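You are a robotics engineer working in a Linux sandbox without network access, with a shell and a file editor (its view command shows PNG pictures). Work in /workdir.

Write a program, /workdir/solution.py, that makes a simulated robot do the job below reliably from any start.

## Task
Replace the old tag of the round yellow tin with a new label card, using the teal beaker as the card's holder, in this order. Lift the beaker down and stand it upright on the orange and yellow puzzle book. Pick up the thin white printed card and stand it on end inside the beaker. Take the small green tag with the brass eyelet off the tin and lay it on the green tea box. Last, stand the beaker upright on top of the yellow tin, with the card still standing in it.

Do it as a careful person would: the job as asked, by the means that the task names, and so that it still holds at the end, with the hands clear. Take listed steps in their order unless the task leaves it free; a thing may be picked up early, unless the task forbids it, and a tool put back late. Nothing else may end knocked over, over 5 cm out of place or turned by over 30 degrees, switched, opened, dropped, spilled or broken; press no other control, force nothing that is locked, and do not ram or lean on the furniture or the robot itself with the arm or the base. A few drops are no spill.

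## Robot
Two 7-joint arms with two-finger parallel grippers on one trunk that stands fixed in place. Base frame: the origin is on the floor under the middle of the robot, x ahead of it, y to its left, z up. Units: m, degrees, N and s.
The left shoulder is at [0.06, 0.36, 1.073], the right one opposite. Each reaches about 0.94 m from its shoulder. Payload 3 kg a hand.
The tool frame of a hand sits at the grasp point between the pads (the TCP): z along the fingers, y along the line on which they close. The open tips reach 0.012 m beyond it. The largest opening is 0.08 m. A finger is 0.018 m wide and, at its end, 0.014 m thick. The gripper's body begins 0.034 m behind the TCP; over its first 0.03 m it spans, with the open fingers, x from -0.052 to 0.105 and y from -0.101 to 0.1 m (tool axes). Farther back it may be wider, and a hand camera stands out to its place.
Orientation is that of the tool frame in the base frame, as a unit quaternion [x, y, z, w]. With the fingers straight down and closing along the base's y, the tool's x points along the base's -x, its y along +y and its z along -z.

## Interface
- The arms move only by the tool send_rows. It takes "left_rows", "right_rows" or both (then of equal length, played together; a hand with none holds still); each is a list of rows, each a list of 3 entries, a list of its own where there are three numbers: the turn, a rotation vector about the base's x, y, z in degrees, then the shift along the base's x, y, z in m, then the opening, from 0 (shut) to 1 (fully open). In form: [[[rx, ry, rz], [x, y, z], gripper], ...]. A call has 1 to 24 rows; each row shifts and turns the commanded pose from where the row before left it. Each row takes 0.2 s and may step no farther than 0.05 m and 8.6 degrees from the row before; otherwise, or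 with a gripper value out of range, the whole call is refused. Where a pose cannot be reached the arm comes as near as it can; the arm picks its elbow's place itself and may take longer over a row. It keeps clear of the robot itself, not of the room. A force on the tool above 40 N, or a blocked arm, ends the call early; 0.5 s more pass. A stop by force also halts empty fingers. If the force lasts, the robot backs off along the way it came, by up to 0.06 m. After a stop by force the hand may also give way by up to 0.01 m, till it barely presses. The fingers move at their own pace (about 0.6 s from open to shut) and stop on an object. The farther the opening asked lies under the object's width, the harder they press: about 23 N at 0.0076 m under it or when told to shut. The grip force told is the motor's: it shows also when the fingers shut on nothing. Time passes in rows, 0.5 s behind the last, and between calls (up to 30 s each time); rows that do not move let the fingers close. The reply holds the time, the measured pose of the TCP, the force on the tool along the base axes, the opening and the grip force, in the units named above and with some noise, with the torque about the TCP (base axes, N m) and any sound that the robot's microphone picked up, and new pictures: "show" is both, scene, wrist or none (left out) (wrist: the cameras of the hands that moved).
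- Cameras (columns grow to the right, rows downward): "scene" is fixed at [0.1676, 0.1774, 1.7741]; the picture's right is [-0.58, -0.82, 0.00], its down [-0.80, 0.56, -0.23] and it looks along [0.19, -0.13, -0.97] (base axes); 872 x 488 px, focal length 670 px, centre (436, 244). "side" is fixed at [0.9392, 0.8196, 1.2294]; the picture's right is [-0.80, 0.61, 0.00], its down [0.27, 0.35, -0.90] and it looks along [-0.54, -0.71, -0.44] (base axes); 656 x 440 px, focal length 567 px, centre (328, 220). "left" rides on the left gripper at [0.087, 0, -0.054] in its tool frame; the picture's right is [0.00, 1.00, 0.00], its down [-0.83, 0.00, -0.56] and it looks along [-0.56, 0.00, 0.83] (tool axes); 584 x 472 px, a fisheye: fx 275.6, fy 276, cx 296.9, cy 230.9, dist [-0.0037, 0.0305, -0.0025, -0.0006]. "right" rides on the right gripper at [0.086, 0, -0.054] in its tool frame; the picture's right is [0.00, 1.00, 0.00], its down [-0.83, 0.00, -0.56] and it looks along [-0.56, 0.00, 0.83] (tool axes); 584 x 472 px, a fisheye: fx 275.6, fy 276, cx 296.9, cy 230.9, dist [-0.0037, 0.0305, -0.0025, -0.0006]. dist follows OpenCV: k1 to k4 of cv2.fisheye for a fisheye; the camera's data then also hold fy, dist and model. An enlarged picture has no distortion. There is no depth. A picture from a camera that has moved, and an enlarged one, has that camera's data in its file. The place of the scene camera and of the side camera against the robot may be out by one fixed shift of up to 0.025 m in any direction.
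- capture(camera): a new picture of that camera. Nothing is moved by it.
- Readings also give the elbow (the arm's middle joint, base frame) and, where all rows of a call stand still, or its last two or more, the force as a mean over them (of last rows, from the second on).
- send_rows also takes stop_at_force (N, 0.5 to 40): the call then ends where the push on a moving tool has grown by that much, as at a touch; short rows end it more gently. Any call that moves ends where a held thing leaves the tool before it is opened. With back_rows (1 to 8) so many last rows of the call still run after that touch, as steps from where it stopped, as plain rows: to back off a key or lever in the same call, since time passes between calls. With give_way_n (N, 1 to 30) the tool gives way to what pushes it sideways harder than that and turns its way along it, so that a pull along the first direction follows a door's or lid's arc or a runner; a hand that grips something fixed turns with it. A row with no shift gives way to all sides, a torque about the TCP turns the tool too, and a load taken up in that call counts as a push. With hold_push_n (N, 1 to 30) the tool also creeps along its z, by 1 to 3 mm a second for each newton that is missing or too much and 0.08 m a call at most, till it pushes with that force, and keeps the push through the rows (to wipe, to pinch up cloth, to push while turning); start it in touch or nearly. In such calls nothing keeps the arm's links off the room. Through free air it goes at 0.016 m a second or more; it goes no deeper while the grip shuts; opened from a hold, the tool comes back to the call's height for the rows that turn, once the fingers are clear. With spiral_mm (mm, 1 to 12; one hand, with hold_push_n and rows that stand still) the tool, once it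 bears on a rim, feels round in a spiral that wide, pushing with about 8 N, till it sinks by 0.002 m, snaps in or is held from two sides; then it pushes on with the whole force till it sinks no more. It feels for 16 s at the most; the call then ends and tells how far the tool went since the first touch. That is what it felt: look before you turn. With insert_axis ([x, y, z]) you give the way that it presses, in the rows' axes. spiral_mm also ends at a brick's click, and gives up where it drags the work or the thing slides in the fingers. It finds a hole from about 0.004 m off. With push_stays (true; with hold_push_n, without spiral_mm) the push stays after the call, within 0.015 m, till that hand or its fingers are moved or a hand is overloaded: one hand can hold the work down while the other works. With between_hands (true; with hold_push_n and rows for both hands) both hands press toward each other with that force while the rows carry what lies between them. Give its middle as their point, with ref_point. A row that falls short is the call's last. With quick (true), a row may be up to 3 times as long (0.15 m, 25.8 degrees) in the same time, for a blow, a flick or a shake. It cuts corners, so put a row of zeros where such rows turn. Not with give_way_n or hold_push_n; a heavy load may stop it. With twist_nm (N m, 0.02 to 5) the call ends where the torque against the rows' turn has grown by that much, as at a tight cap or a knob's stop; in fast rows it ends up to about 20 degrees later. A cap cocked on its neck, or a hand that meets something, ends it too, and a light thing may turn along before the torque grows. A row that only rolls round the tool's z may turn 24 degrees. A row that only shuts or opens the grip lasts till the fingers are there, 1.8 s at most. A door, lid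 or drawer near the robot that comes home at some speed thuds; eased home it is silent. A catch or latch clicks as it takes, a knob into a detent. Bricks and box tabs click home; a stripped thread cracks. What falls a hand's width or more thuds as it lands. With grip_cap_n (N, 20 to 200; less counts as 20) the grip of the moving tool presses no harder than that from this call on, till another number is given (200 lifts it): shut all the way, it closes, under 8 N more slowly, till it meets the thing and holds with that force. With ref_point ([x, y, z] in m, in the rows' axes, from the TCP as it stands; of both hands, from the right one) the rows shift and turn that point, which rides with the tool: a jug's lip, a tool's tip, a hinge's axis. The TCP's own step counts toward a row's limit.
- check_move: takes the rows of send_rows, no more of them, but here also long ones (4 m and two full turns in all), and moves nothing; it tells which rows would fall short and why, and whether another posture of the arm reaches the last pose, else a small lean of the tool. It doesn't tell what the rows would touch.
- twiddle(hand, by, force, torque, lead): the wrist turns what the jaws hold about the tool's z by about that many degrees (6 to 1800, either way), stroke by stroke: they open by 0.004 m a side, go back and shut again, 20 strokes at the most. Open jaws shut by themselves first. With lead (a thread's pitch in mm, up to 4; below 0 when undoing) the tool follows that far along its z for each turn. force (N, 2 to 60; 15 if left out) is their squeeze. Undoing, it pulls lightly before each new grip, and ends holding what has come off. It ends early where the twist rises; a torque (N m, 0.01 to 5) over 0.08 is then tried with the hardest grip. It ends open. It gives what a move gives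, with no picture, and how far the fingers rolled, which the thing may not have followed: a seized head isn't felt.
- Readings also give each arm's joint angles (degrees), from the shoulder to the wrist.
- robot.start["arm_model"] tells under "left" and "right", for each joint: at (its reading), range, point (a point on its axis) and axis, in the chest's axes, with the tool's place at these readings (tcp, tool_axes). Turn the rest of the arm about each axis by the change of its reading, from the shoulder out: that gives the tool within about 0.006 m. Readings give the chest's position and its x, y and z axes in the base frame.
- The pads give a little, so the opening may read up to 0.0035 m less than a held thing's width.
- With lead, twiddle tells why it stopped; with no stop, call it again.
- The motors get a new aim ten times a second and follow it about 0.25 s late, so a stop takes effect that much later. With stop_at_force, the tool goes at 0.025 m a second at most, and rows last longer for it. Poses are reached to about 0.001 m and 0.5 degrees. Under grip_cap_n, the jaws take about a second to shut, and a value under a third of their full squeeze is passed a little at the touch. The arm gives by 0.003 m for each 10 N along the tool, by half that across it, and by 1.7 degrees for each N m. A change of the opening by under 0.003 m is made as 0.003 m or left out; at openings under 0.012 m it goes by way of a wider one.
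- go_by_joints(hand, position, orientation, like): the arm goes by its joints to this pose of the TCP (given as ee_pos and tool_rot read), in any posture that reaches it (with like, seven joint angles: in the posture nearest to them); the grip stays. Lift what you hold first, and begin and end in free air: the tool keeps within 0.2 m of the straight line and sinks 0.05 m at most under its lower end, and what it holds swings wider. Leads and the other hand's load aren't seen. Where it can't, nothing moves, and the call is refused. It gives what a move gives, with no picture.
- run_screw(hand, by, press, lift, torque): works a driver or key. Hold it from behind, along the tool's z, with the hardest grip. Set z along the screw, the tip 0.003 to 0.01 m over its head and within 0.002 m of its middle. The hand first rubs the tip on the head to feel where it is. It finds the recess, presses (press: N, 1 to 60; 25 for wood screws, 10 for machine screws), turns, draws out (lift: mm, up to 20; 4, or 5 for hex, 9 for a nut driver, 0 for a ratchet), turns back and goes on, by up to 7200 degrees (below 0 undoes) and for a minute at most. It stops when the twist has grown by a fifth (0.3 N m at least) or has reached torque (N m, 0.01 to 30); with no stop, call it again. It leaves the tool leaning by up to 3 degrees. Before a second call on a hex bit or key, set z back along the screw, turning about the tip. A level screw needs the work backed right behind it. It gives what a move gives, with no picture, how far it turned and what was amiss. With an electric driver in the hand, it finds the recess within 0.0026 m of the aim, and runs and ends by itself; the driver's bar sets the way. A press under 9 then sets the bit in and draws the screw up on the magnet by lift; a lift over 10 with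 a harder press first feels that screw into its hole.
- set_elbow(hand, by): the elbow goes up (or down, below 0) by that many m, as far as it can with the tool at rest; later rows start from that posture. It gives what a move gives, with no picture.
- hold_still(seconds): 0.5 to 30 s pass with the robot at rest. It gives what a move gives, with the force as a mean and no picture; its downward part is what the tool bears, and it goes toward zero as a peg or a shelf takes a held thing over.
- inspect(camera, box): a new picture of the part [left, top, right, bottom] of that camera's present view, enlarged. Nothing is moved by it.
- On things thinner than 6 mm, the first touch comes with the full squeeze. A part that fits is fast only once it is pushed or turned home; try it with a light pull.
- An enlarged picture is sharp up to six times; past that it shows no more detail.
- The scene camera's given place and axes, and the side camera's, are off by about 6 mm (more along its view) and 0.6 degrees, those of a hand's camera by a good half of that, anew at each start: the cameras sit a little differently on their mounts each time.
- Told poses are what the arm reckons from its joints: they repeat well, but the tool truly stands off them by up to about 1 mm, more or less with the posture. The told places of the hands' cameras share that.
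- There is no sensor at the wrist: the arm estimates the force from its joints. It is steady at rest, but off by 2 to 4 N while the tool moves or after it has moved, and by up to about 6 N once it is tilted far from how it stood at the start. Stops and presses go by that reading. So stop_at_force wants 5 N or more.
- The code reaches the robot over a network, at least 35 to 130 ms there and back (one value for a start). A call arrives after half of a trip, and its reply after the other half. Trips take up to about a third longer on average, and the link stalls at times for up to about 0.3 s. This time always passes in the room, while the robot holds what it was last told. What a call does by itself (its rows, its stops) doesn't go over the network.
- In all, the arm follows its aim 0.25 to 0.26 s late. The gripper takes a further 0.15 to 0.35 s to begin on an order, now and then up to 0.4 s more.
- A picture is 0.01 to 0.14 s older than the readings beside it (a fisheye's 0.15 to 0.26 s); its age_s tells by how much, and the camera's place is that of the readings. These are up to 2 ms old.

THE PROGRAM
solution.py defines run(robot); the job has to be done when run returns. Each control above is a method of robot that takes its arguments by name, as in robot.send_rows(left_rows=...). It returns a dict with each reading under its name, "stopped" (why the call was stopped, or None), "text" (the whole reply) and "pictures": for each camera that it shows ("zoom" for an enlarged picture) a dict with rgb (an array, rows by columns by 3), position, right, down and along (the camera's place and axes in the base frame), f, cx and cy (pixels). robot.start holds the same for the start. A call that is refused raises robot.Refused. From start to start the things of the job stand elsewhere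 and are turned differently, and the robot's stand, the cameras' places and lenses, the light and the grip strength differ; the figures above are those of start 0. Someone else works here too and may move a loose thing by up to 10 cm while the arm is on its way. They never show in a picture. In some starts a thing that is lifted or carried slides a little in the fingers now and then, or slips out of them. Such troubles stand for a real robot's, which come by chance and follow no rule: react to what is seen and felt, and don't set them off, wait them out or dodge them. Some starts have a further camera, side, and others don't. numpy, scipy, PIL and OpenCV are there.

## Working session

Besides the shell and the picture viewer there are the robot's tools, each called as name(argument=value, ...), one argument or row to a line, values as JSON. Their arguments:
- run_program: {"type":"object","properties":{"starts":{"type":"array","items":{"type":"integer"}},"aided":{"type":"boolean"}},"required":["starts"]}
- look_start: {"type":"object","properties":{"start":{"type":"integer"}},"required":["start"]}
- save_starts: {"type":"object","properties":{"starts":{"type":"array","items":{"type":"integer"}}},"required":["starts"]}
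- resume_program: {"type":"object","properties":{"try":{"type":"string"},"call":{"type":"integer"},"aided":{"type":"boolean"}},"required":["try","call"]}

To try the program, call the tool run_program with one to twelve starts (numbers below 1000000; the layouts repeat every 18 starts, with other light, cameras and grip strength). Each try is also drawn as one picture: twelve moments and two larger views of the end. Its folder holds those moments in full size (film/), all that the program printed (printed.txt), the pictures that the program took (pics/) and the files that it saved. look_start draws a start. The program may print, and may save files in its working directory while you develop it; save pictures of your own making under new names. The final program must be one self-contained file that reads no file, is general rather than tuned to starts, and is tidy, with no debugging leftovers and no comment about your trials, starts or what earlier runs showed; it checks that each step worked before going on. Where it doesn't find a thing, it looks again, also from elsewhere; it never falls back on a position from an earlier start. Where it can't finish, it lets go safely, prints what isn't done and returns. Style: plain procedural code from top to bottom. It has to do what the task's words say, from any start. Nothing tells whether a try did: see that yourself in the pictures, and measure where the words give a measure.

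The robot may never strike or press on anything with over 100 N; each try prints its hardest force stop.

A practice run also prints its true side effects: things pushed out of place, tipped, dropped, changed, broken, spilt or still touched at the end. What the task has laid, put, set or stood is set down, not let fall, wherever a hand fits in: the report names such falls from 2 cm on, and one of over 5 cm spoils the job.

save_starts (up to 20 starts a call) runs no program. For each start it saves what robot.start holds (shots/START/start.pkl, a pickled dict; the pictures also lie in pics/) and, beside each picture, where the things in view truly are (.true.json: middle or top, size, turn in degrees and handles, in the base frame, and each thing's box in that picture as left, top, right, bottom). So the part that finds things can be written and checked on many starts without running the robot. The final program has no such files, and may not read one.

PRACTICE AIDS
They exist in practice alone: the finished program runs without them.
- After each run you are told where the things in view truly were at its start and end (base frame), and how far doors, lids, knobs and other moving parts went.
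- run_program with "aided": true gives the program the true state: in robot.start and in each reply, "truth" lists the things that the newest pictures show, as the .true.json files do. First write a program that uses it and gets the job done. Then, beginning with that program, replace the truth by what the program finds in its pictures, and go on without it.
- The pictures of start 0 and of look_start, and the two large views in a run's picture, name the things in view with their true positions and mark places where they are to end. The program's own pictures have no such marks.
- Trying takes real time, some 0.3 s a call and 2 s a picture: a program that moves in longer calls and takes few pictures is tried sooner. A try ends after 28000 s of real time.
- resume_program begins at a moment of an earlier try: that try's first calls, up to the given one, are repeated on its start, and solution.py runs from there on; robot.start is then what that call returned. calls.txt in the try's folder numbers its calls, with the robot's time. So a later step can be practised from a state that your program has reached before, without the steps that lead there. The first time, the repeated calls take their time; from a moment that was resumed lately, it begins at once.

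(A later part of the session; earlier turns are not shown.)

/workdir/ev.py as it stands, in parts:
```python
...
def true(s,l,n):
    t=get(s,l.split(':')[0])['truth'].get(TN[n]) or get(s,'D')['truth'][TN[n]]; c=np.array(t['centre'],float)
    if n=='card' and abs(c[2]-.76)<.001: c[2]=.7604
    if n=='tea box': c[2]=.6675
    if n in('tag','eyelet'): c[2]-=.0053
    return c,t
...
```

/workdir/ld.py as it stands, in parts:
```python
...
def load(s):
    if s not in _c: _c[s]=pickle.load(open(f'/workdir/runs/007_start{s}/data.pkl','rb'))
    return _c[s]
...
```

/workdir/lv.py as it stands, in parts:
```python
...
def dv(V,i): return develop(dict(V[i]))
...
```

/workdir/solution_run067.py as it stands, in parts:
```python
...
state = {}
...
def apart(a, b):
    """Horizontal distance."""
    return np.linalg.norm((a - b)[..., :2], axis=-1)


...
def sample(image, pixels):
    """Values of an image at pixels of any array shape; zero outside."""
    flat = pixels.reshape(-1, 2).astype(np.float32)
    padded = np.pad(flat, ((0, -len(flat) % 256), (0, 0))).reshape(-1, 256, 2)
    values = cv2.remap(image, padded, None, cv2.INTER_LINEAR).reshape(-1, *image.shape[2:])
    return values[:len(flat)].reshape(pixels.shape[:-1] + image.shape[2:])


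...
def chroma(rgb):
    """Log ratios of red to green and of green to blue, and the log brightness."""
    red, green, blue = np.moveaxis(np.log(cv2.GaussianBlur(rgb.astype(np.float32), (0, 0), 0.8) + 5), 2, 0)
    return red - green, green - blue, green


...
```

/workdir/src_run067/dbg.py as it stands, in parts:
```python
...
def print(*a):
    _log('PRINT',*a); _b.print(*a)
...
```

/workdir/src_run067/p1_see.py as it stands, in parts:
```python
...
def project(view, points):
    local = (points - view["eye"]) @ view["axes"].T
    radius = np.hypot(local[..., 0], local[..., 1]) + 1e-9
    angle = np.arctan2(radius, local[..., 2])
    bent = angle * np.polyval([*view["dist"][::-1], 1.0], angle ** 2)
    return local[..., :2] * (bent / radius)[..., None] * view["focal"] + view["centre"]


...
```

run_program(
  starts=[135,136,137,138,139,140,141,142,143,144,145,146],
  aided=false,
)

```text
start 135: the program ran to its end; ended at 251 s after 112 calls; force stops 0; side effects: none; picture: runs/067_start135/film.png
truly, at the start (base frame, m): picnic beaker middle [0.53, 0.395, 0.755], turned -90.0 degrees; puzzle book middle [0.423, -0.274, 0.634], turned -82.0 degrees; code card middle [0.58, 0.175, 0.76], turned -90.0 degrees; tarp tab with an open eyelet middle [0.795, 0.201, 0.687], turned -90.0 degrees; tea box middle [0.53, 0.395, 0.667], turned -90.0 degrees; mint tin middle [0.795, 0.201, 0.655], turned -90.0 degrees
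truly, at the end (base frame, m): picnic beaker middle [0.796, 0.2, 0.73], turned -107.0 degrees; puzzle book middle [0.423, -0.274, 0.634], turned -82.0 degrees; code card middle [0.796, 0.201, 0.735], turned 62.0 degrees; tarp tab with an open eyelet middle [0.532, 0.394, 0.712], turned -90.0 degrees; tea box middle [0.53, 0.395, 0.667], turned -90.0 degrees; mint tin middle [0.795, 0.201, 0.655], turned -90.0 degrees
truly, parts that move: fan rotor turns from 0 (shut) to 360 (open) degrees: 0 at the start, 0 to 0 on the way, 0 at the end; fan speed key slides from 0 (shut) to 3 (open) mm: -0 at the start, -0 to -0 on the way, -0 at the end; speaker key slides from 0 (shut) to 3 (open) mm: -0 at the start, -0 to -0 on the way, -0 at the end

start 136: the program ran to its end; ended at 248 s after 113 calls; force stops 0; side effects: none; picture: runs/067_start136/film.png
truly, at the start (base frame, m): picnic beaker middle [0.48, 0.345, 0.755], turned -90.0 degrees; puzzle book middle [0.373, -0.324, 0.634], turned -82.0 degrees; code card middle [0.53, 0.125, 0.76], turned -90.0 degrees; tarp tab with an open eyelet middle [0.745, 0.151, 0.687], turned -90.0 degrees; tea box middle [0.48, 0.345, 0.667], turned -90.0 degrees; mint tin middle [0.745, 0.151, 0.655], turned -90.0 degrees; fan rotor middle [0.821, -0.319, 0.996], turned to 0.0 degrees (shut 0.0, open 360.0); candles box middle [0.53, 0.125, 0.695], turned -90.0 degrees; cordless fan middle [0.822, -0.314, 0.867], turned -98.0 degrees
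truly, at the end (base frame, m): picnic beaker middle [0.746, 0.151, 0.73], turned -104.0 degrees; puzzle book middle [0.373, -0.324, 0.634], turned -82.0 degrees; code card middle [0.747, 0.151, 0.735], turned -12.0 degrees; tarp tab with an open eyelet middle [0.481, 0.344, 0.712], turned -90.0 degrees; tea box middle [0.48, 0.345, 0.667], turned -90.0 degrees; mint tin middle [0.745, 0.15, 0.655], turned -90.0 degrees
truly, parts that move: fan rotor turns from 0 (shut) to 360 (open) degrees: 0 at the start, 0 to 0 on the way, 0 at the end; fan speed key slides from 0 (shut) to 3 (open) mm: -0 at the start, -0 to -0 on the way, -0 at the end; speaker key slides from 0 (shut) to 3 (open) mm: -0 at the start, -0 to -0 on the way, -0 at the end

start 137: the program ran to its end; ended at 499 s after 160 calls; force stops 0; side effects: none; picture: runs/067_start137/film.png
truly, at the start (base frame, m): picnic beaker middle [0.48, 0.345, 0.755], turned -90.0 degrees; puzzle book middle [0.373, -0.324, 0.634], turned -82.0 degrees; code card middle [0.53, 0.125, 0.76], turned -90.0 degrees; tarp tab with an open eyelet middle [0.745, 0.151, 0.687], turned -90.0 degrees; tea box middle [0.48, 0.345, 0.667], turned -90.0 degrees; mint tin middle [0.745, 0.151, 0.655], turned -90.0 degrees; fan rotor middle [0.821, -0.319, 0.996], turned to 0.0 degrees (shut 0.0, open 360.0); cordless fan middle [0.822, -0.313, 0.867], turned -98.0 degrees; speaker key middle [0.762, -0.065, 0.716], slid to -0.0 (shut 0.0, open 0.003); snack packet middle [0.456, -0.155, 0.64], turned -65.0 degrees; candles box middle [0.53, 0.125, 0.695], turned -90.0 degrees
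truly, at the end (base frame, m): picnic beaker middle [0.374, -0.327, 0.688], turned -146.0 degrees; puzzle book middle [0.373, -0.324, 0.634], turned -82.0 degrees; code card middle [0.373, -0.326, 0.704], turned -144.0 degrees; tarp tab with an open eyelet middle [0.573, 0.337, 0.637], turned -28.0 degrees; tea box middle [0.48, 0.345, 0.667], turned -90.0 degrees; mint tin middle [0.745, 0.151, 0.655], turned -90.0 degrees
truly, parts that move: fan rotor turns from 0 (shut) to 360 (open) degrees: 0 at the start, 0 to 0 on the way, 0 at the end; speaker key slides from 0 (shut) to 3 (open) mm: -0 at the start, -0 to -0 on the way, -0 at the end; fan speed key slides from 0 (shut) to 3 (open) mm: -0 at the start, -0 to -0 on the way, -0 at the end
Trouble: the tag is no longer in the fingers
Trouble: the tag is not to be seen
Trouble: the tag is not to be seen
Trouble: the tag is not to be seen
Trouble: the tag is not to be seen
Trouble: the tag is not to be seen
Trouble: the tag is not to be seen
Trouble: the tag is not to be seen
Trouble: the tag is not to be seen
Trouble: the tag is not to be seen
Not done: lay the tag on the tea box
Not done: stand the beaker on the tin

start 138: the program ran to its end; ended at 252 s after 114 calls; force stops 0; side effects: none; picture: runs/067_start138/film.png
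truly, at the start (base frame, m): picnic beaker middle [0.48, 0.345, 0.755], turned -90.0 degrees; puzzle book middle [0.373, -0.324, 0.634], turned -82.0 degrees; code card middle [0.53, 0.125, 0.76], turned -90.0 degrees; tarp tab with an open eyelet middle [0.745, 0.151, 0.687], turned -90.0 degrees; tea box middle [0.48, 0.345, 0.667], turned -90.0 degrees; mint tin middle [0.745, 0.151, 0.655], turned -90.0 degrees; candles box middle [0.53, 0.125, 0.695], turned -90.0 degrees
truly, at the end (base frame, m): picnic beaker middle [0.746, 0.151, 0.73], turned -105.0 degrees; puzzle book middle [0.373, -0.324, 0.634], turned -82.0 degrees; code card middle [0.745, 0.151, 0.735], turned -173.0 degrees; tarp tab with an open eyelet middle [0.481, 0.346, 0.712], turned 0.0 degrees; tea box middle [0.48, 0.345, 0.667], turned -90.0 degrees; mint tin middle [0.745, 0.151, 0.655], turned -90.0 degrees
truly, parts that move: fan rotor turns from 0 (shut) to 360 (open) degrees: 0 at the start, 0 to 0 on the way, 0 at the end; fan speed key slides from 0 (shut) to 3 (open) mm: -0 at the start, -0 to -0 on the way, -0 at the end; speaker key slides from 0 (shut) to 3 (open) mm: -0 at the start, -0 to -0 on the way, -0 at the end

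start 139: the program ran to its end; ended at 373 s after 176 calls; force stops 0; side effects: none; picture: runs/067_start139/film.png
truly, at the start (base frame, m): picnic beaker middle [0.48, 0.395, 0.755], turned -90.0 degrees; puzzle book middle [0.373, -0.274, 0.634], turned -82.0 degrees; code card middle [0.53, 0.175, 0.76], turned -90.0 degrees; tarp tab with an open eyelet middle [0.745, 0.201, 0.687], turned -90.0 degrees; tea box middle [0.48, 0.395, 0.667], turned -90.0 degrees; mint tin middle [0.745, 0.201, 0.655], turned -90.0 degrees; fan rotor middle [0.821, -0.269, 0.996], turned to 0.0 degrees (shut 0.0, open 360.0); cordless fan middle [0.822, -0.263, 0.867], turned -98.0 degrees; speaker key middle [0.762, -0.015, 0.716], slid to -0.0 (shut 0.0, open 0.003); portable speaker middle [0.762, -0.015, 0.672], turned -98.0 degrees
truly, at the end (base frame, m): picnic beaker middle [0.749, 0.201, 0.73], turned 116.0 degrees; puzzle book middle [0.373, -0.274, 0.634], turned -82.0 degrees; code card middle [0.748, 0.2, 0.747], turned -117.0 degrees; tarp tab with an open eyelet middle [0.48, 0.395, 0.712], turned -90.0 degrees; tea box middle [0.48, 0.395, 0.667], turned -90.0 degrees; mint tin middle [0.745, 0.201, 0.655], turned -90.0 degrees
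truly, parts that move: fan rotor turns from 0 (shut) to 360 (open) degrees: 0 at the start, 0 to 0 on the way, 0 at the end; speaker key slides from 0 (shut) to 3 (open) mm: -0 at the start, -0 to -0 on the way, -0 at the end; fan speed key slides from 0 (shut) to 3 (open) mm: -0 at the start, -0 to -0 on the way, -0 at the end
Trouble: the beaker is no longer in the fingers

start 140: the program ran to its end; ended at 248 s after 113 calls; force stops 0; side effects: none; picture: runs/067_start140/film.png
truly, at the start (base frame, m): picnic beaker middle [0.48, 0.345, 0.755], turned -90.0 degrees; puzzle book middle [0.373, -0.324, 0.634], turned -82.0 degrees; code card middle [0.53, 0.125, 0.76], turned -90.0 degrees; tarp tab with an open eyelet middle [0.745, 0.151, 0.687], turned -90.0 degrees; tea box middle [0.48, 0.345, 0.667], turned -90.0 degrees; mint tin middle [0.745, 0.151, 0.655], turned -90.0 degrees; fan rotor middle [0.821, -0.319, 0.996], turned to 0.0 degrees (shut 0.0, open 360.0); cordless fan middle [0.822, -0.313, 0.867], turned -98.0 degrees; speaker key middle [0.762, -0.065, 0.716], slid to -0.0 (shut 0.0, open 0.003); portable speaker middle [0.762, -0.065, 0.672], turned -98.0 degrees; fan speed key middle [0.764, -0.26, 0.667], slid to -0.0 (shut 0.0, open 0.003); leather handbag middle [0.612, -0.342, 0.717], turned -140.0 degrees; candles box middle [0.53, 0.125, 0.695], turned -90.0 degrees; snack packet middle [0.456, -0.155, 0.64], turned -65.0 degrees
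truly, at the end (base frame, m): picnic beaker middle [0.747, 0.151, 0.73], turned -105.0 degrees; puzzle book middle [0.373, -0.324, 0.634], turned -82.0 degrees; code card middle [0.747, 0.151, 0.735], turned 11.0 degrees; tarp tab with an open eyelet middle [0.483, 0.346, 0.712], turned -90.0 degrees; tea box middle [0.48, 0.345, 0.667], turned -90.0 degrees; mint tin middle [0.745, 0.151, 0.655], turned -90.0 degrees
truly, parts that move: fan rotor turns from 0 (shut) to 360 (open) degrees: 0 at the start, 0 to 0 on the way, 0 at the end; speaker key slides from 0 (shut) to 3 (open) mm: -0 at the start, -0 to -0 on the way, -0 at the end; fan speed key slides from 0 (shut) to 3 (open) mm: -0 at the start, -0 to -0 on the way, -0 at the end

start 141: the program ran to its end; ended at 252 s after 113 calls; force stops 0; side effects: none; picture: runs/067_start141/film.png
truly, at the start (base frame, m): picnic beaker middle [0.48, 0.345, 0.755], turned -90.0 degrees; puzzle book middle [0.373, -0.324, 0.634], turned -82.0 degrees; code card middle [0.53, 0.125, 0.76], turned -90.0 degrees; tarp tab with an open eyelet middle [0.745, 0.151, 0.687], turned -90.0 degrees; tea box middle [0.48, 0.345, 0.667], turned -90.0 degrees; mint tin middle [0.745, 0.151, 0.655], turned -90.0 degrees; fan rotor middle [0.821, -0.319, 0.996], turned to 0.0 degrees (shut 0.0, open 360.0); cordless fan middle [0.822, -0.314, 0.867], turned -98.0 degrees; speaker key middle [0.762, -0.066, 0.716], slid to -0.0 (shut 0.0, open 0.003); portable speaker middle [0.762, -0.066, 0.672], turned -98.0 degrees; fan speed key middle [0.763, -0.26, 0.667], slid to -0.0 (shut 0.0, open 0.003); leather handbag middle [0.612, -0.343, 0.717], turned -140.0 degrees; snack packet middle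 [0.456, -0.155, 0.64], turned -65.0 degrees; candles box middle [0.53, 0.125, 0.695], turned -90.0 degrees
truly, at the end (base frame, m): picnic beaker middle [0.747, 0.151, 0.73], turned -105.0 degrees; puzzle book middle [0.373, -0.324, 0.634], turned -82.0 degrees; code card middle [0.747, 0.15, 0.735], turned -133.0 degrees; tarp tab with an open eyelet middle [0.48, 0.345, 0.712], turned -90.0 degrees; tea box middle [0.48, 0.345, 0.667], turned -90.0 degrees; mint tin middle [0.745, 0.151, 0.655], turned -90.0 degrees
truly, parts that move: fan rotor turns from 0 (shut) to 360 (open) degrees: 0 at the start, 0 to 0 on the way, 0 at the end; speaker key slides from 0 (shut) to 3 (open) mm: -0 at the start, -0 to -0 on the way, -0 at the end; fan speed key slides from 0 (shut) to 3 (open) mm: -0 at the start, -0 to -0 on the way, -0 at the end

start 142: the program ran to its end; ended at 261 s after 117 calls; force stops 0; side effects: none; picture: runs/067_start142/film.png
truly, at the start (base frame, m): picnic beaker middle [0.53, 0.295, 0.755], turned -90.0 degrees; puzzle book middle [0.423, -0.374, 0.634], turned -82.0 degrees; code card middle [0.58, 0.075, 0.76], turned -90.0 degrees; tarp tab with an open eyelet middle [0.795, 0.101, 0.687], turned -90.0 degrees; tea box middle [0.53, 0.295, 0.667], turned -90.0 degrees; mint tin middle [0.795, 0.101, 0.655], turned -90.0 degrees; fan rotor middle [0.871, -0.369, 0.996], turned to 0.0 degrees (shut 0.0, open 360.0); candles box middle [0.58, 0.075, 0.695], turned -90.0 degrees; cordless fan middle [0.872, -0.364, 0.867], turned -98.0 degrees
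truly, at the end (base frame, m): picnic beaker middle [0.797, 0.099, 0.73], turned -97.0 degrees; puzzle book middle [0.423, -0.374, 0.634], turned -82.0 degrees; code card middle [0.798, 0.098, 0.746], turned -64.0 degrees; tarp tab with an open eyelet middle [0.53, 0.3, 0.712], turned -93.0 degrees; tea box middle [0.53, 0.295, 0.667], turned -90.0 degrees; mint tin middle [0.795, 0.101, 0.655], turned -90.0 degrees
truly, parts that move: fan rotor turns from 0 (shut) to 360 (open) degrees: 0 at the start, 0 to 0 on the way, 0 at the end; fan speed key slides from 0 (shut) to 3 (open) mm: -0 at the start, -0 to -0 on the way, -0 at the end; speaker key slides from 0 (shut) to 3 (open) mm: -0 at the start, -0 to -0 on the way, -0 at the end

start 143: the program ran to its end; ended at 251 s after 113 calls; force stops 0; side effects: none; picture: runs/067_start143/film.png
truly, at the start (base frame, m): picnic beaker middle [0.48, 0.345, 0.755], turned -90.0 degrees; puzzle book middle [0.373, -0.324, 0.634], turned -82.0 degrees; code card middle [0.53, 0.125, 0.76], turned -90.0 degrees; tarp tab with an open eyelet middle [0.745, 0.151, 0.687], turned -90.0 degrees; tea box middle [0.48, 0.345, 0.667], turned -90.0 degrees; mint tin middle [0.745, 0.151, 0.655], turned -90.0 degrees; fan rotor middle [0.821, -0.319, 0.996], turned to 0.0 degrees (shut 0.0, open 360.0); cordless fan middle [0.822, -0.314, 0.867], turned -98.0 degrees; speaker key middle [0.762, -0.066, 0.716], slid to -0.0 (shut 0.0, open 0.003); candles box middle [0.53, 0.125, 0.695], turned -90.0 degrees
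truly, at the end (base frame, m): picnic beaker middle [0.746, 0.15, 0.73], turned -105.0 degrees; puzzle book middle [0.373, -0.324, 0.634], turned -82.0 degrees; code card middle [0.746, 0.151, 0.735], turned 67.0 degrees; tarp tab with an open eyelet middle [0.482, 0.344, 0.712], turned -90.0 degrees; tea box middle [0.48, 0.345, 0.667], turned -90.0 degrees; mint tin middle [0.745, 0.151, 0.655], turned -90.0 degrees
truly, parts that move: fan rotor turns from 0 (shut) to 360 (open) degrees: 0 at the start, 0 to 0 on the way, 0 at the end; speaker key slides from 0 (shut) to 3 (open) mm: -0 at the start, -0 to -0 on the way, -0 at the end; fan speed key slides from 0 (shut) to 3 (open) mm: -0 at the start, -0 to -0 on the way, -0 at the end

start 144: the program ran to its end; ended at 247 s after 113 calls; force stops 0; side effects: none; picture: runs/067_start144/film.png
truly, at the start (base frame, m): picnic beaker middle [0.48, 0.445, 0.755], turned -90.0 degrees; puzzle book middle [0.373, -0.224, 0.634], turned -82.0 degrees; code card middle [0.53, 0.225, 0.76], turned -90.0 degrees; tarp tab with an open eyelet middle [0.745, 0.251, 0.687], turned -90.0 degrees; tea box middle [0.48, 0.445, 0.667], turned -90.0 degrees; mint tin middle [0.745, 0.251, 0.655], turned -90.0 degrees; fan rotor middle [0.821, -0.219, 0.996], turned to 0.0 degrees (shut 0.0, open 360.0); cordless fan middle [0.822, -0.213, 0.867], turned -98.0 degrees; speaker key middle [0.762, 0.035, 0.716], slid to -0.0 (shut 0.0, open 0.003); portable speaker middle [0.762, 0.035, 0.672], turned -98.0 degrees; leather handbag middle [0.612, -0.242, 0.717], turned -140.0 degrees; snack packet middle [0.456, -0.055, 0.64], turned -65.0 degrees; candles box middle [0.53, 0.225, 0.695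], turned -90.0 degrees; fan speed key middle [0.764, -0.16, 0.667], slid to -0.0 (shut 0.0, open 0.003)
truly, at the end (base frame, m): picnic beaker middle [0.747, 0.251, 0.73], turned -111.0 degrees; puzzle book middle [0.373, -0.224, 0.634], turned -82.0 degrees; code card middle [0.745, 0.25, 0.735], turned -143.0 degrees; tarp tab with an open eyelet middle [0.48, 0.445, 0.712], turned -90.0 degrees; tea box middle [0.481, 0.445, 0.667], turned -90.0 degrees; mint tin middle [0.745, 0.251, 0.655], turned -90.0 degrees
truly, parts that move: fan rotor turns from 0 (shut) to 360 (open) degrees: 0 at the start, 0 to 0 on the way, 0 at the end; speaker key slides from 0 (shut) to 3 (open) mm: -0 at the start, -0 to -0 on the way, -0 at the end; fan speed key slides from 0 (shut) to 3 (open) mm: -0 at the start, -0 to -0 on the way, -0 at the end

start 145: the program ran to its end; ended at 250 s after 113 calls; force stops 0; side effects: none; picture: runs/067_start145/film.png
truly, at the start (base frame, m): picnic beaker middle [0.48, 0.345, 0.755], turned -90.0 degrees; puzzle book middle [0.373, -0.324, 0.634], turned -82.0 degrees; code card middle [0.53, 0.125, 0.76], turned -90.0 degrees; tarp tab with an open eyelet middle [0.745, 0.151, 0.687], turned -90.0 degrees; tea box middle [0.48, 0.345, 0.667], turned -90.0 degrees; mint tin middle [0.745, 0.151, 0.655], turned -90.0 degrees; fan rotor middle [0.821, -0.319, 0.996], turned to 0.0 degrees (shut 0.0, open 360.0); candles box middle [0.53, 0.125, 0.695], turned -90.0 degrees; speaker key middle [0.762, -0.066, 0.716], slid to -0.0 (shut 0.0, open 0.003); cordless fan middle [0.822, -0.314, 0.867], turned -98.0 degrees
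truly, at the end (base frame, m): picnic beaker middle [0.747, 0.151, 0.73], turned -105.0 degrees; puzzle book middle [0.373, -0.324, 0.634], turned -82.0 degrees; code card middle [0.747, 0.15, 0.735], turned -120.0 degrees; tarp tab with an open eyelet middle [0.482, 0.345, 0.712], turned -91.0 degrees; tea box middle [0.481, 0.345, 0.667], turned -90.0 degrees; mint tin middle [0.745, 0.15, 0.655], turned -90.0 degrees
truly, parts that move: fan rotor turns from 0 (shut) to 360 (open) degrees: 0 at the start, 0 to 0 on the way, 0 at the end; speaker key slides from 0 (shut) to 3 (open) mm: -0 at the start, -0 to -0 on the way, -0 at the end; fan speed key slides from 0 (shut) to 3 (open) mm: -0 at the start, -0 to -0 on the way, -0 at the end

start 146: the program ran to its end; ended at 251 s after 114 calls; force stops 0; side effects: none; picture: runs/067_start146/film.png
truly, at the start (base frame, m): picnic beaker middle [0.48, 0.345, 0.755], turned -90.0 degrees; puzzle book middle [0.373, -0.324, 0.634], turned -82.0 degrees; code card middle [0.53, 0.125, 0.76], turned -90.0 degrees; tarp tab with an open eyelet middle [0.745, 0.151, 0.687], turned -90.0 degrees; tea box middle [0.48, 0.345, 0.667], turned -90.0 degrees; mint tin middle [0.745, 0.151, 0.655], turned -90.0 degrees; fan rotor middle [0.821, -0.319, 0.996], turned to 0.0 degrees (shut 0.0, open 360.0); cordless fan middle [0.822, -0.314, 0.867], turned -98.0 degrees; speaker key middle [0.762, -0.066, 0.716], slid to -0.0 (shut 0.0, open 0.003); portable speaker middle [0.762, -0.066, 0.672], turned -98.0 degrees; candles box middle [0.53, 0.125, 0.695], turned -90.0 degrees; fan speed key middle [0.763, -0.26, 0.667], slid to -0.0 (shut 0.0, open 0.003)
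truly, at the end (base frame, m): picnic beaker middle [0.745, 0.149, 0.73], turned -105.0 degrees; puzzle book middle [0.373, -0.324, 0.634], turned -82.0 degrees; code card middle [0.746, 0.15, 0.735], turned 25.0 degrees; tarp tab with an open eyelet middle [0.481, 0.345, 0.712], turned -90.0 degrees; tea box middle [0.48, 0.345, 0.667], turned -90.0 degrees; mint tin middle [0.745, 0.151, 0.655], turned -90.0 degrees
truly, parts that move: fan rotor turns from 0 (shut) to 360 (open) degrees: 0 at the start, 0 to 0 on the way, 0 at the end; speaker key slides from 0 (shut) to 3 (open) mm: -0 at the start, -0 to -0 on the way, -0 at the end; fan speed key slides from 0 (shut) to 3 (open) mm: -0 at the start, -0 to -0 on the way, -0 at the end
```

```bash
cd /workdir; ls runs/067_start137 runs/067_start137/pics | head -100 | tr '\n' ' '; cat runs/067_start137/calls.txt | sed -n 70,112p | tr '\n' ';'
```

```text
runs/067_start137: calls.txt film film.png pics printed.txt solution.py  runs/067_start137/pics: 000_left.json 000_left.png 000_right.json 000_right.png 000_scene.json 000_scene.png 000_side.json 000_side.png 005_left.json 005_left.png 005_right.json 005_right.png 007_left.json 007_left.png 007_right.json 007_right.png 010_left.json 010_left.png 010_right.json 010_right.png 018_left.json 018_left.png 021_left.json 021_left.png 030_left.json 030_left.png 037_left.json 037_left.png 044_left.json 044_left.png 054_right.json 054_right.png 059_right.json 059_right.png 076_right.json 076_right.png 079_left.json 079_left.png 086_right.json 086_right.png 097_left.json 097_left.png 099_left.json 099_left.png 112_left.json 112_left.png 112_right.json 112_right.png 114_left.json 114_left.png 114_right.json 114_right.png 116_left.json 116_left.png 116_right.json 116_right.png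 122_left.json 122_left.png 122_right.json 122_right.png 124_left.json 124_left.png 124_right.json 124_right.png 126_left.json 126_left.png 126_right.json 126_right.png 132_left.json 132_left.png 132_right.json 132_right.png 134_left.json 134_left.png 134_right.json 134_right.png 136_left.json 136_left.png 136_right.json 136_right.png 141_left.json 141_left.png 141_right.json 141_right.png 143_left.json 143_left.png 143_right.json 143_right.png 145_left.json 145_left.png 145_right.json 70 159.1 s go_by_joints;71 160.6 s send_rows;72 163.1 s go_by_joints;73 163.5 s check_move;74 163.5 s check_move;75 165.0 s send_rows;76 169.8 s send_rows;77 171.0 s send_rows;78 172.4 s send_rows;79 173.6 s send_rows;80 174.8 s send_rows;81 176.9 s send_rows;82 178.1 s send_rows;83 179.0 s send_rows;84 182.0 s send_rows;85 182.9 s send_rows;86 184.3 s send_rows;87 186.0 s send_rows;88 188.3 s go_by_joints;89 192.1 s send_rows;90 193.2 s send_rows;91 196.2 s send_rows;92 198.1 s send_rows;93 201.2 s send_rows;94 203.2 s send_rows;95 204.8 s go_by_joints;96 206.3 s go_by_joints;97 232.2 s send_rows;98 233.4 s send_rows;99 235.7 s send_rows;100 236.9 s send_rows;101 240.1 s send_rows;102 241.2 s send_rows;103 243.2 s go_by_joints;104 244.5 s go_by_joints;105 278.0 s send_rows;106 279.2 s send_rows;107 281.4 s send_rows;108 282.5 s send_rows;109 285.7 s send_rows;110 286.8 s send_rows;111 288.6 s go_by_joints;112 290.0 s go_by_joints;
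```

View /workdir/runs/067_start137/film.png

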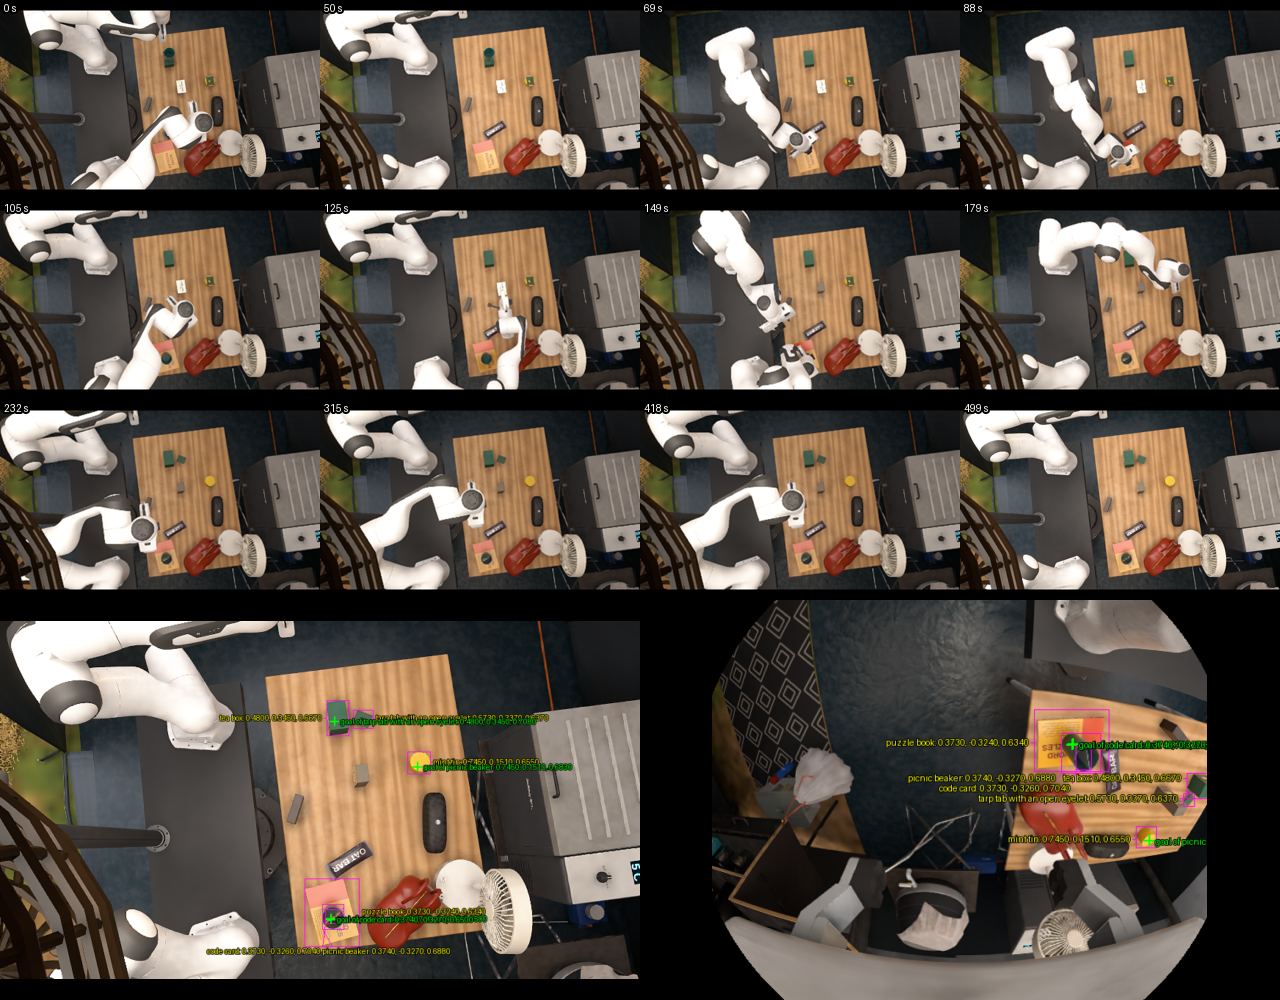

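```bash
cd /workdir && cat > t70.py <<'E'
import json,numpy as np,cv2
from PIL import Image
exec(open('src/p0_head.py').read()); exec(open('src/p1_see.py').read())
ims=[]
for n in ['112_left','114_left','116_left','112_right','114_right','122_left']:
    j=json.load(open(f'runs/067_start137/pics/{n}.json')); rgb=np.array(Image.open(f'runs/067_start137/pics/{n}.png').convert('RGB'))
    v={'eye':np.array(j['position']),'axes':np.array([j[k] for k in('right','down','along')]),'dist':np.array(j['dist']),'focal':np.array([j['f'],j['fy']]),'centre':np.array([j['cx'],j['cy']])}
    u=project(v,np.array([0.573,0.337,0.637])).astype(int)
    p=np.pad(rgb,((50,50),(50,50),(0,0)))[u[1]:u[1]+100,u[0]:u[0]+100]
    ims.append(cv2.resize(p,None,fx=4,fy=4,interpolation=cv2.INTER_CUBIC))
Image.fromarray(np.vstack([np.hstack(ims[:3]),np.hstack(ims[3:])])).save('v/tag137.png')
E
python t70.py; python - <<'E'
import json,glob
f=sorted(glob.glob('/workdir/shots/*/pics/*.true.json'))[0]
for t in json.load(open(f)):
    if 'tarp' in t['name']: print(t)
E
```

```text
Traceback (most recent call last):
  File "<stdin>", line 4, in <module>
TypeError: string indices must be integers, not 'str'
```

View /workdir/v/tag137.png

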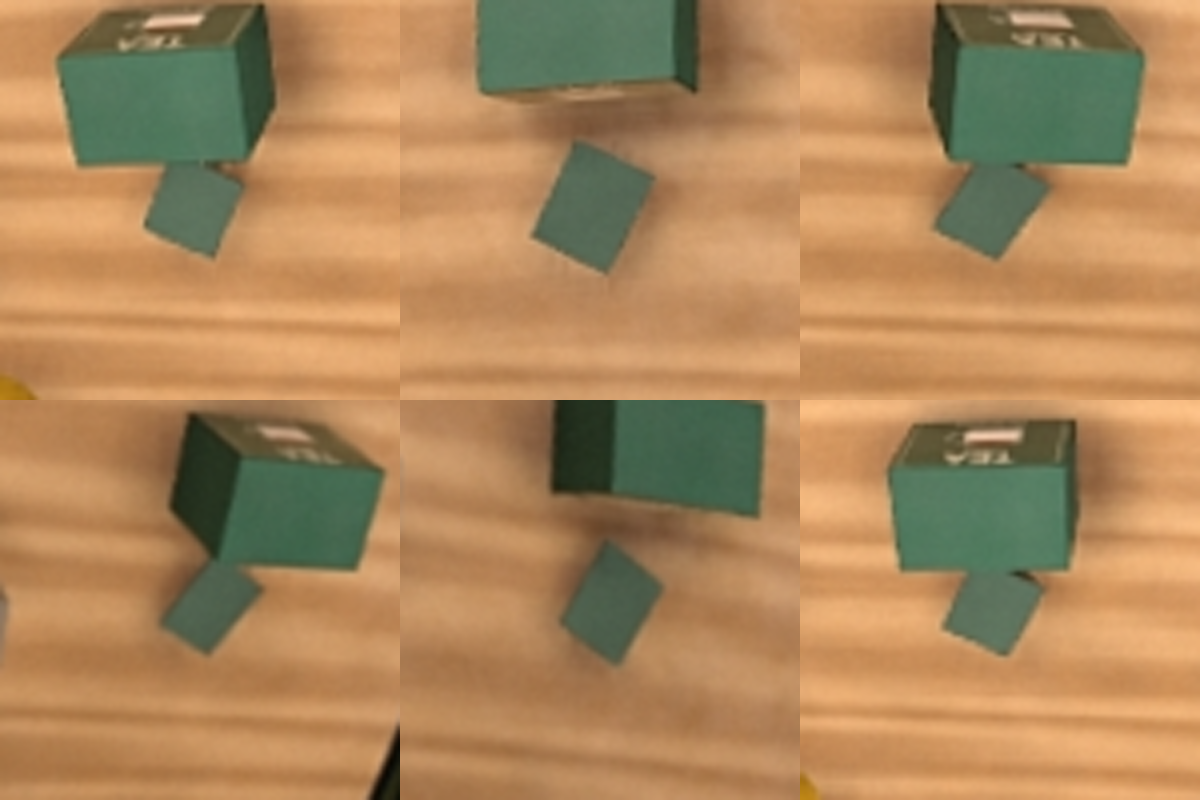

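```bash
cd /workdir && cat > t71.py <<'E'
from lv import *
import glob,os,re
rows=[]
for d in sorted(glob.glob('runs/0[345]*_start*'))[::2]:
    if not os.path.exists(d+'/views.pkl'): continue
    try: V=load(os.path.basename(d))
    except Exception as e: continue
    out=[]
    for i,v in enumerate(V):
        T=v.get('truth') or {}
        if 'rgb' not in v or 'tag' not in T or 'tea box' not in T: continue
        c=np.array(T['tag']['centre']); b=np.array(T['tea box']['centre'])
        if abs(c[2]-0.712)>0.002 or apart(c,b)>0.01: continue
        w=dv(V,i); warm,gold,light=chroma(w['rgb']); cast=state['cameras'][w['hand']]['cast']; warm=warm-cast[0]; gold=gold-cast[1]
        pin=c-[0,0,.005]+np.array([[x,y,0] for x in(-.018,.018) for y in(-.018,.018)])
        pout=b+[0,0,.0375]+np.array([[x,y,0] for x in(-.02,0,.02) for y in(-.042,.042)])
        a,o=project(w,pin),project(w,pout)
        if sample(w['colours']['free'],np.vstack([a,o])).min()<1 or sample(w['colours']['green'],np.vstack([a,o])).min()<.5: continue
        out.append((np.linalg.norm(w['eye']-c),np.median(sample(warm,a)),np.median(sample(warm,o))))
    if out:
        out=np.array(out); near=out[out[:,0]<0.3]; far=out[out[:,0]>=0.3]
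        print(os.path.basename(d),'near',np.round(near[:1,1:],2).tolist(),'far',np.round(far[:3,1:],2).tolist())
E
timeout 500 python t71.py 2>&1 | tail -60
```

```text
032_start60 near [[-0.19, -0.37]] far [[-0.21, -0.36], [-0.17, -0.17], [-0.21, -0.34]]
032_start62 near [[-0.2, -0.42]] far [[-0.2, -0.37], [-0.2, -0.35], [-0.2, -0.31]]
032_start64 near [[-0.19, -0.41]] far [[-0.2, -0.32], [-0.18, -0.3], [-0.19, -0.28]]
033_start0 near [[-0.19, -0.4]] far [[-0.21, -0.4], [-0.17, -0.15], [-0.19, -0.33]]
034_start0 near [[-0.19, -0.41]] far [[-0.2, -0.39], [-0.15, -0.12], [-0.2, -0.34]]
034_start4 near [[-0.22, -0.49]] far [[-0.21, -0.42], [-0.21, -0.35], [-0.22, -0.37]]
036_start10 near [[-0.2, -0.37]] far [[-0.2, -0.34], [-0.2, -0.29], [-0.19, -0.31]]
036_start6 near [[-0.16, -0.33]] far [[-0.19, -0.33], [-0.1, -0.06], [-0.2, -0.33]]
038_start1 near [[-0.22, -0.43]] far [[-0.21, -0.35], [-0.22, -0.39], [-0.2, -0.29]]
038_start6 near [[-0.16, -0.33]] far [[-0.18, -0.33], [-0.1, -0.06], [-0.21, -0.32]]
040_start100 near [[-0.19, -0.37]] far [[-0.21, -0.36], [-0.18, -0.23], [-0.21, -0.38]]
046_start123 near [] far [[-0.21, -0.37], [-0.22, -0.37], [-0.21, -0.33]]
048_start123 near [] far [[-0.21, -0.38], [-0.22, -0.4], [-0.21, -0.31]]
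050_start123 near [] far [[-0.2, -0.36], [-0.22, -0.41], [-0.2, -0.31]]
051_start1 near [[-0.21, -0.44]] far [[-0.2, -0.36], [-0.22, -0.4], [-0.2, -0.31]]
051_start11 near [[-0.16, -0.29]] far [[-0.19, -0.36], [-0.16, -0.15], [-0.19, -0.33]]
051_start3 near [[-0.19, -0.39]] far [[-0.2, -0.39], [-0.12, -0.13], [-0.2, -0.36]]
051_start5 near [[-0.21, -0.46]] far [[-0.2, -0.36], [-0.2, -0.3], [-0.19, -0.3]]
051_start7 near [[-0.2, -0.47]] far [[-0.21, -0.41], [-0.21, -0.39], [-0.22, -0.34]]
051_start9 near [[-0.22, -0.45]] far [[-0.22, -0.37], [-0.21, -0.42], [-0.21, -0.32]]
052_start11 near [[-0.17, -0.33]] far [[-0.19, -0.36], [-0.16, -0.18], [-0.19, -0.32]]
052_start13 near [[-0.2, -0.41]] far [[-0.2, -0.34], [-0.2, -0.3], [-0.2, -0.28]]
052_start15 near [[-0.17, -0.37]] far [[-0.19, -0.37], [-0.12, -0.1], [-0.18, -0.33]]
052_start17 near [[-0.17, -0.34]] far [[-0.2, -0.39], [-0.13, -0.11], [-0.19, -0.36]]
052_start7 near [[-0.23, -0.49]] far [[-0.21, -0.38], [-0.21, -0.39], [-0.21, -0.35]]
052_start9 near [[-0.22, -0.46]] far [[-0.21, -0.39], [-0.21, -0.37], [-0.21, -0.31]]
054_start9 near [] far [[-0.22, -0.38], [-0.19, -0.31], [-0.21, -0.32]]
055_start1 near [[-0.22, -0.46]] far [[-0.21, -0.35], [-0.22, -0.39], [-0.2, -0.31]]
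055_start14 near [[-0.2, -0.38]] far [[-0.22, -0.39], [-0.17, -0.18], [-0.21, -0.35]]
055_start2 near [[-0.22, -0.47]] far [[-0.22, -0.41], [-0.23, -0.34], [-0.22, -0.32]]
055_start3 near [[-0.19, -0.37]] far [[-0.2, -0.39], [-0.13, -0.14], [-0.2, -0.36]]
055_start45 near [[-0.2, -0.43]] far [[-0.19, -0.38], [-0.21, -0.37], [-0.19, -0.33]]
055_start9 near [[-0.22, -0.46]] far [[-0.21, -0.38], [-0.21, -0.41], [-0.2, -0.33]]
059_start2 near [[-0.22, -0.46]] far [[-0.22, -0.42], [-0.22, -0.35], [-0.22, -0.34]]
```

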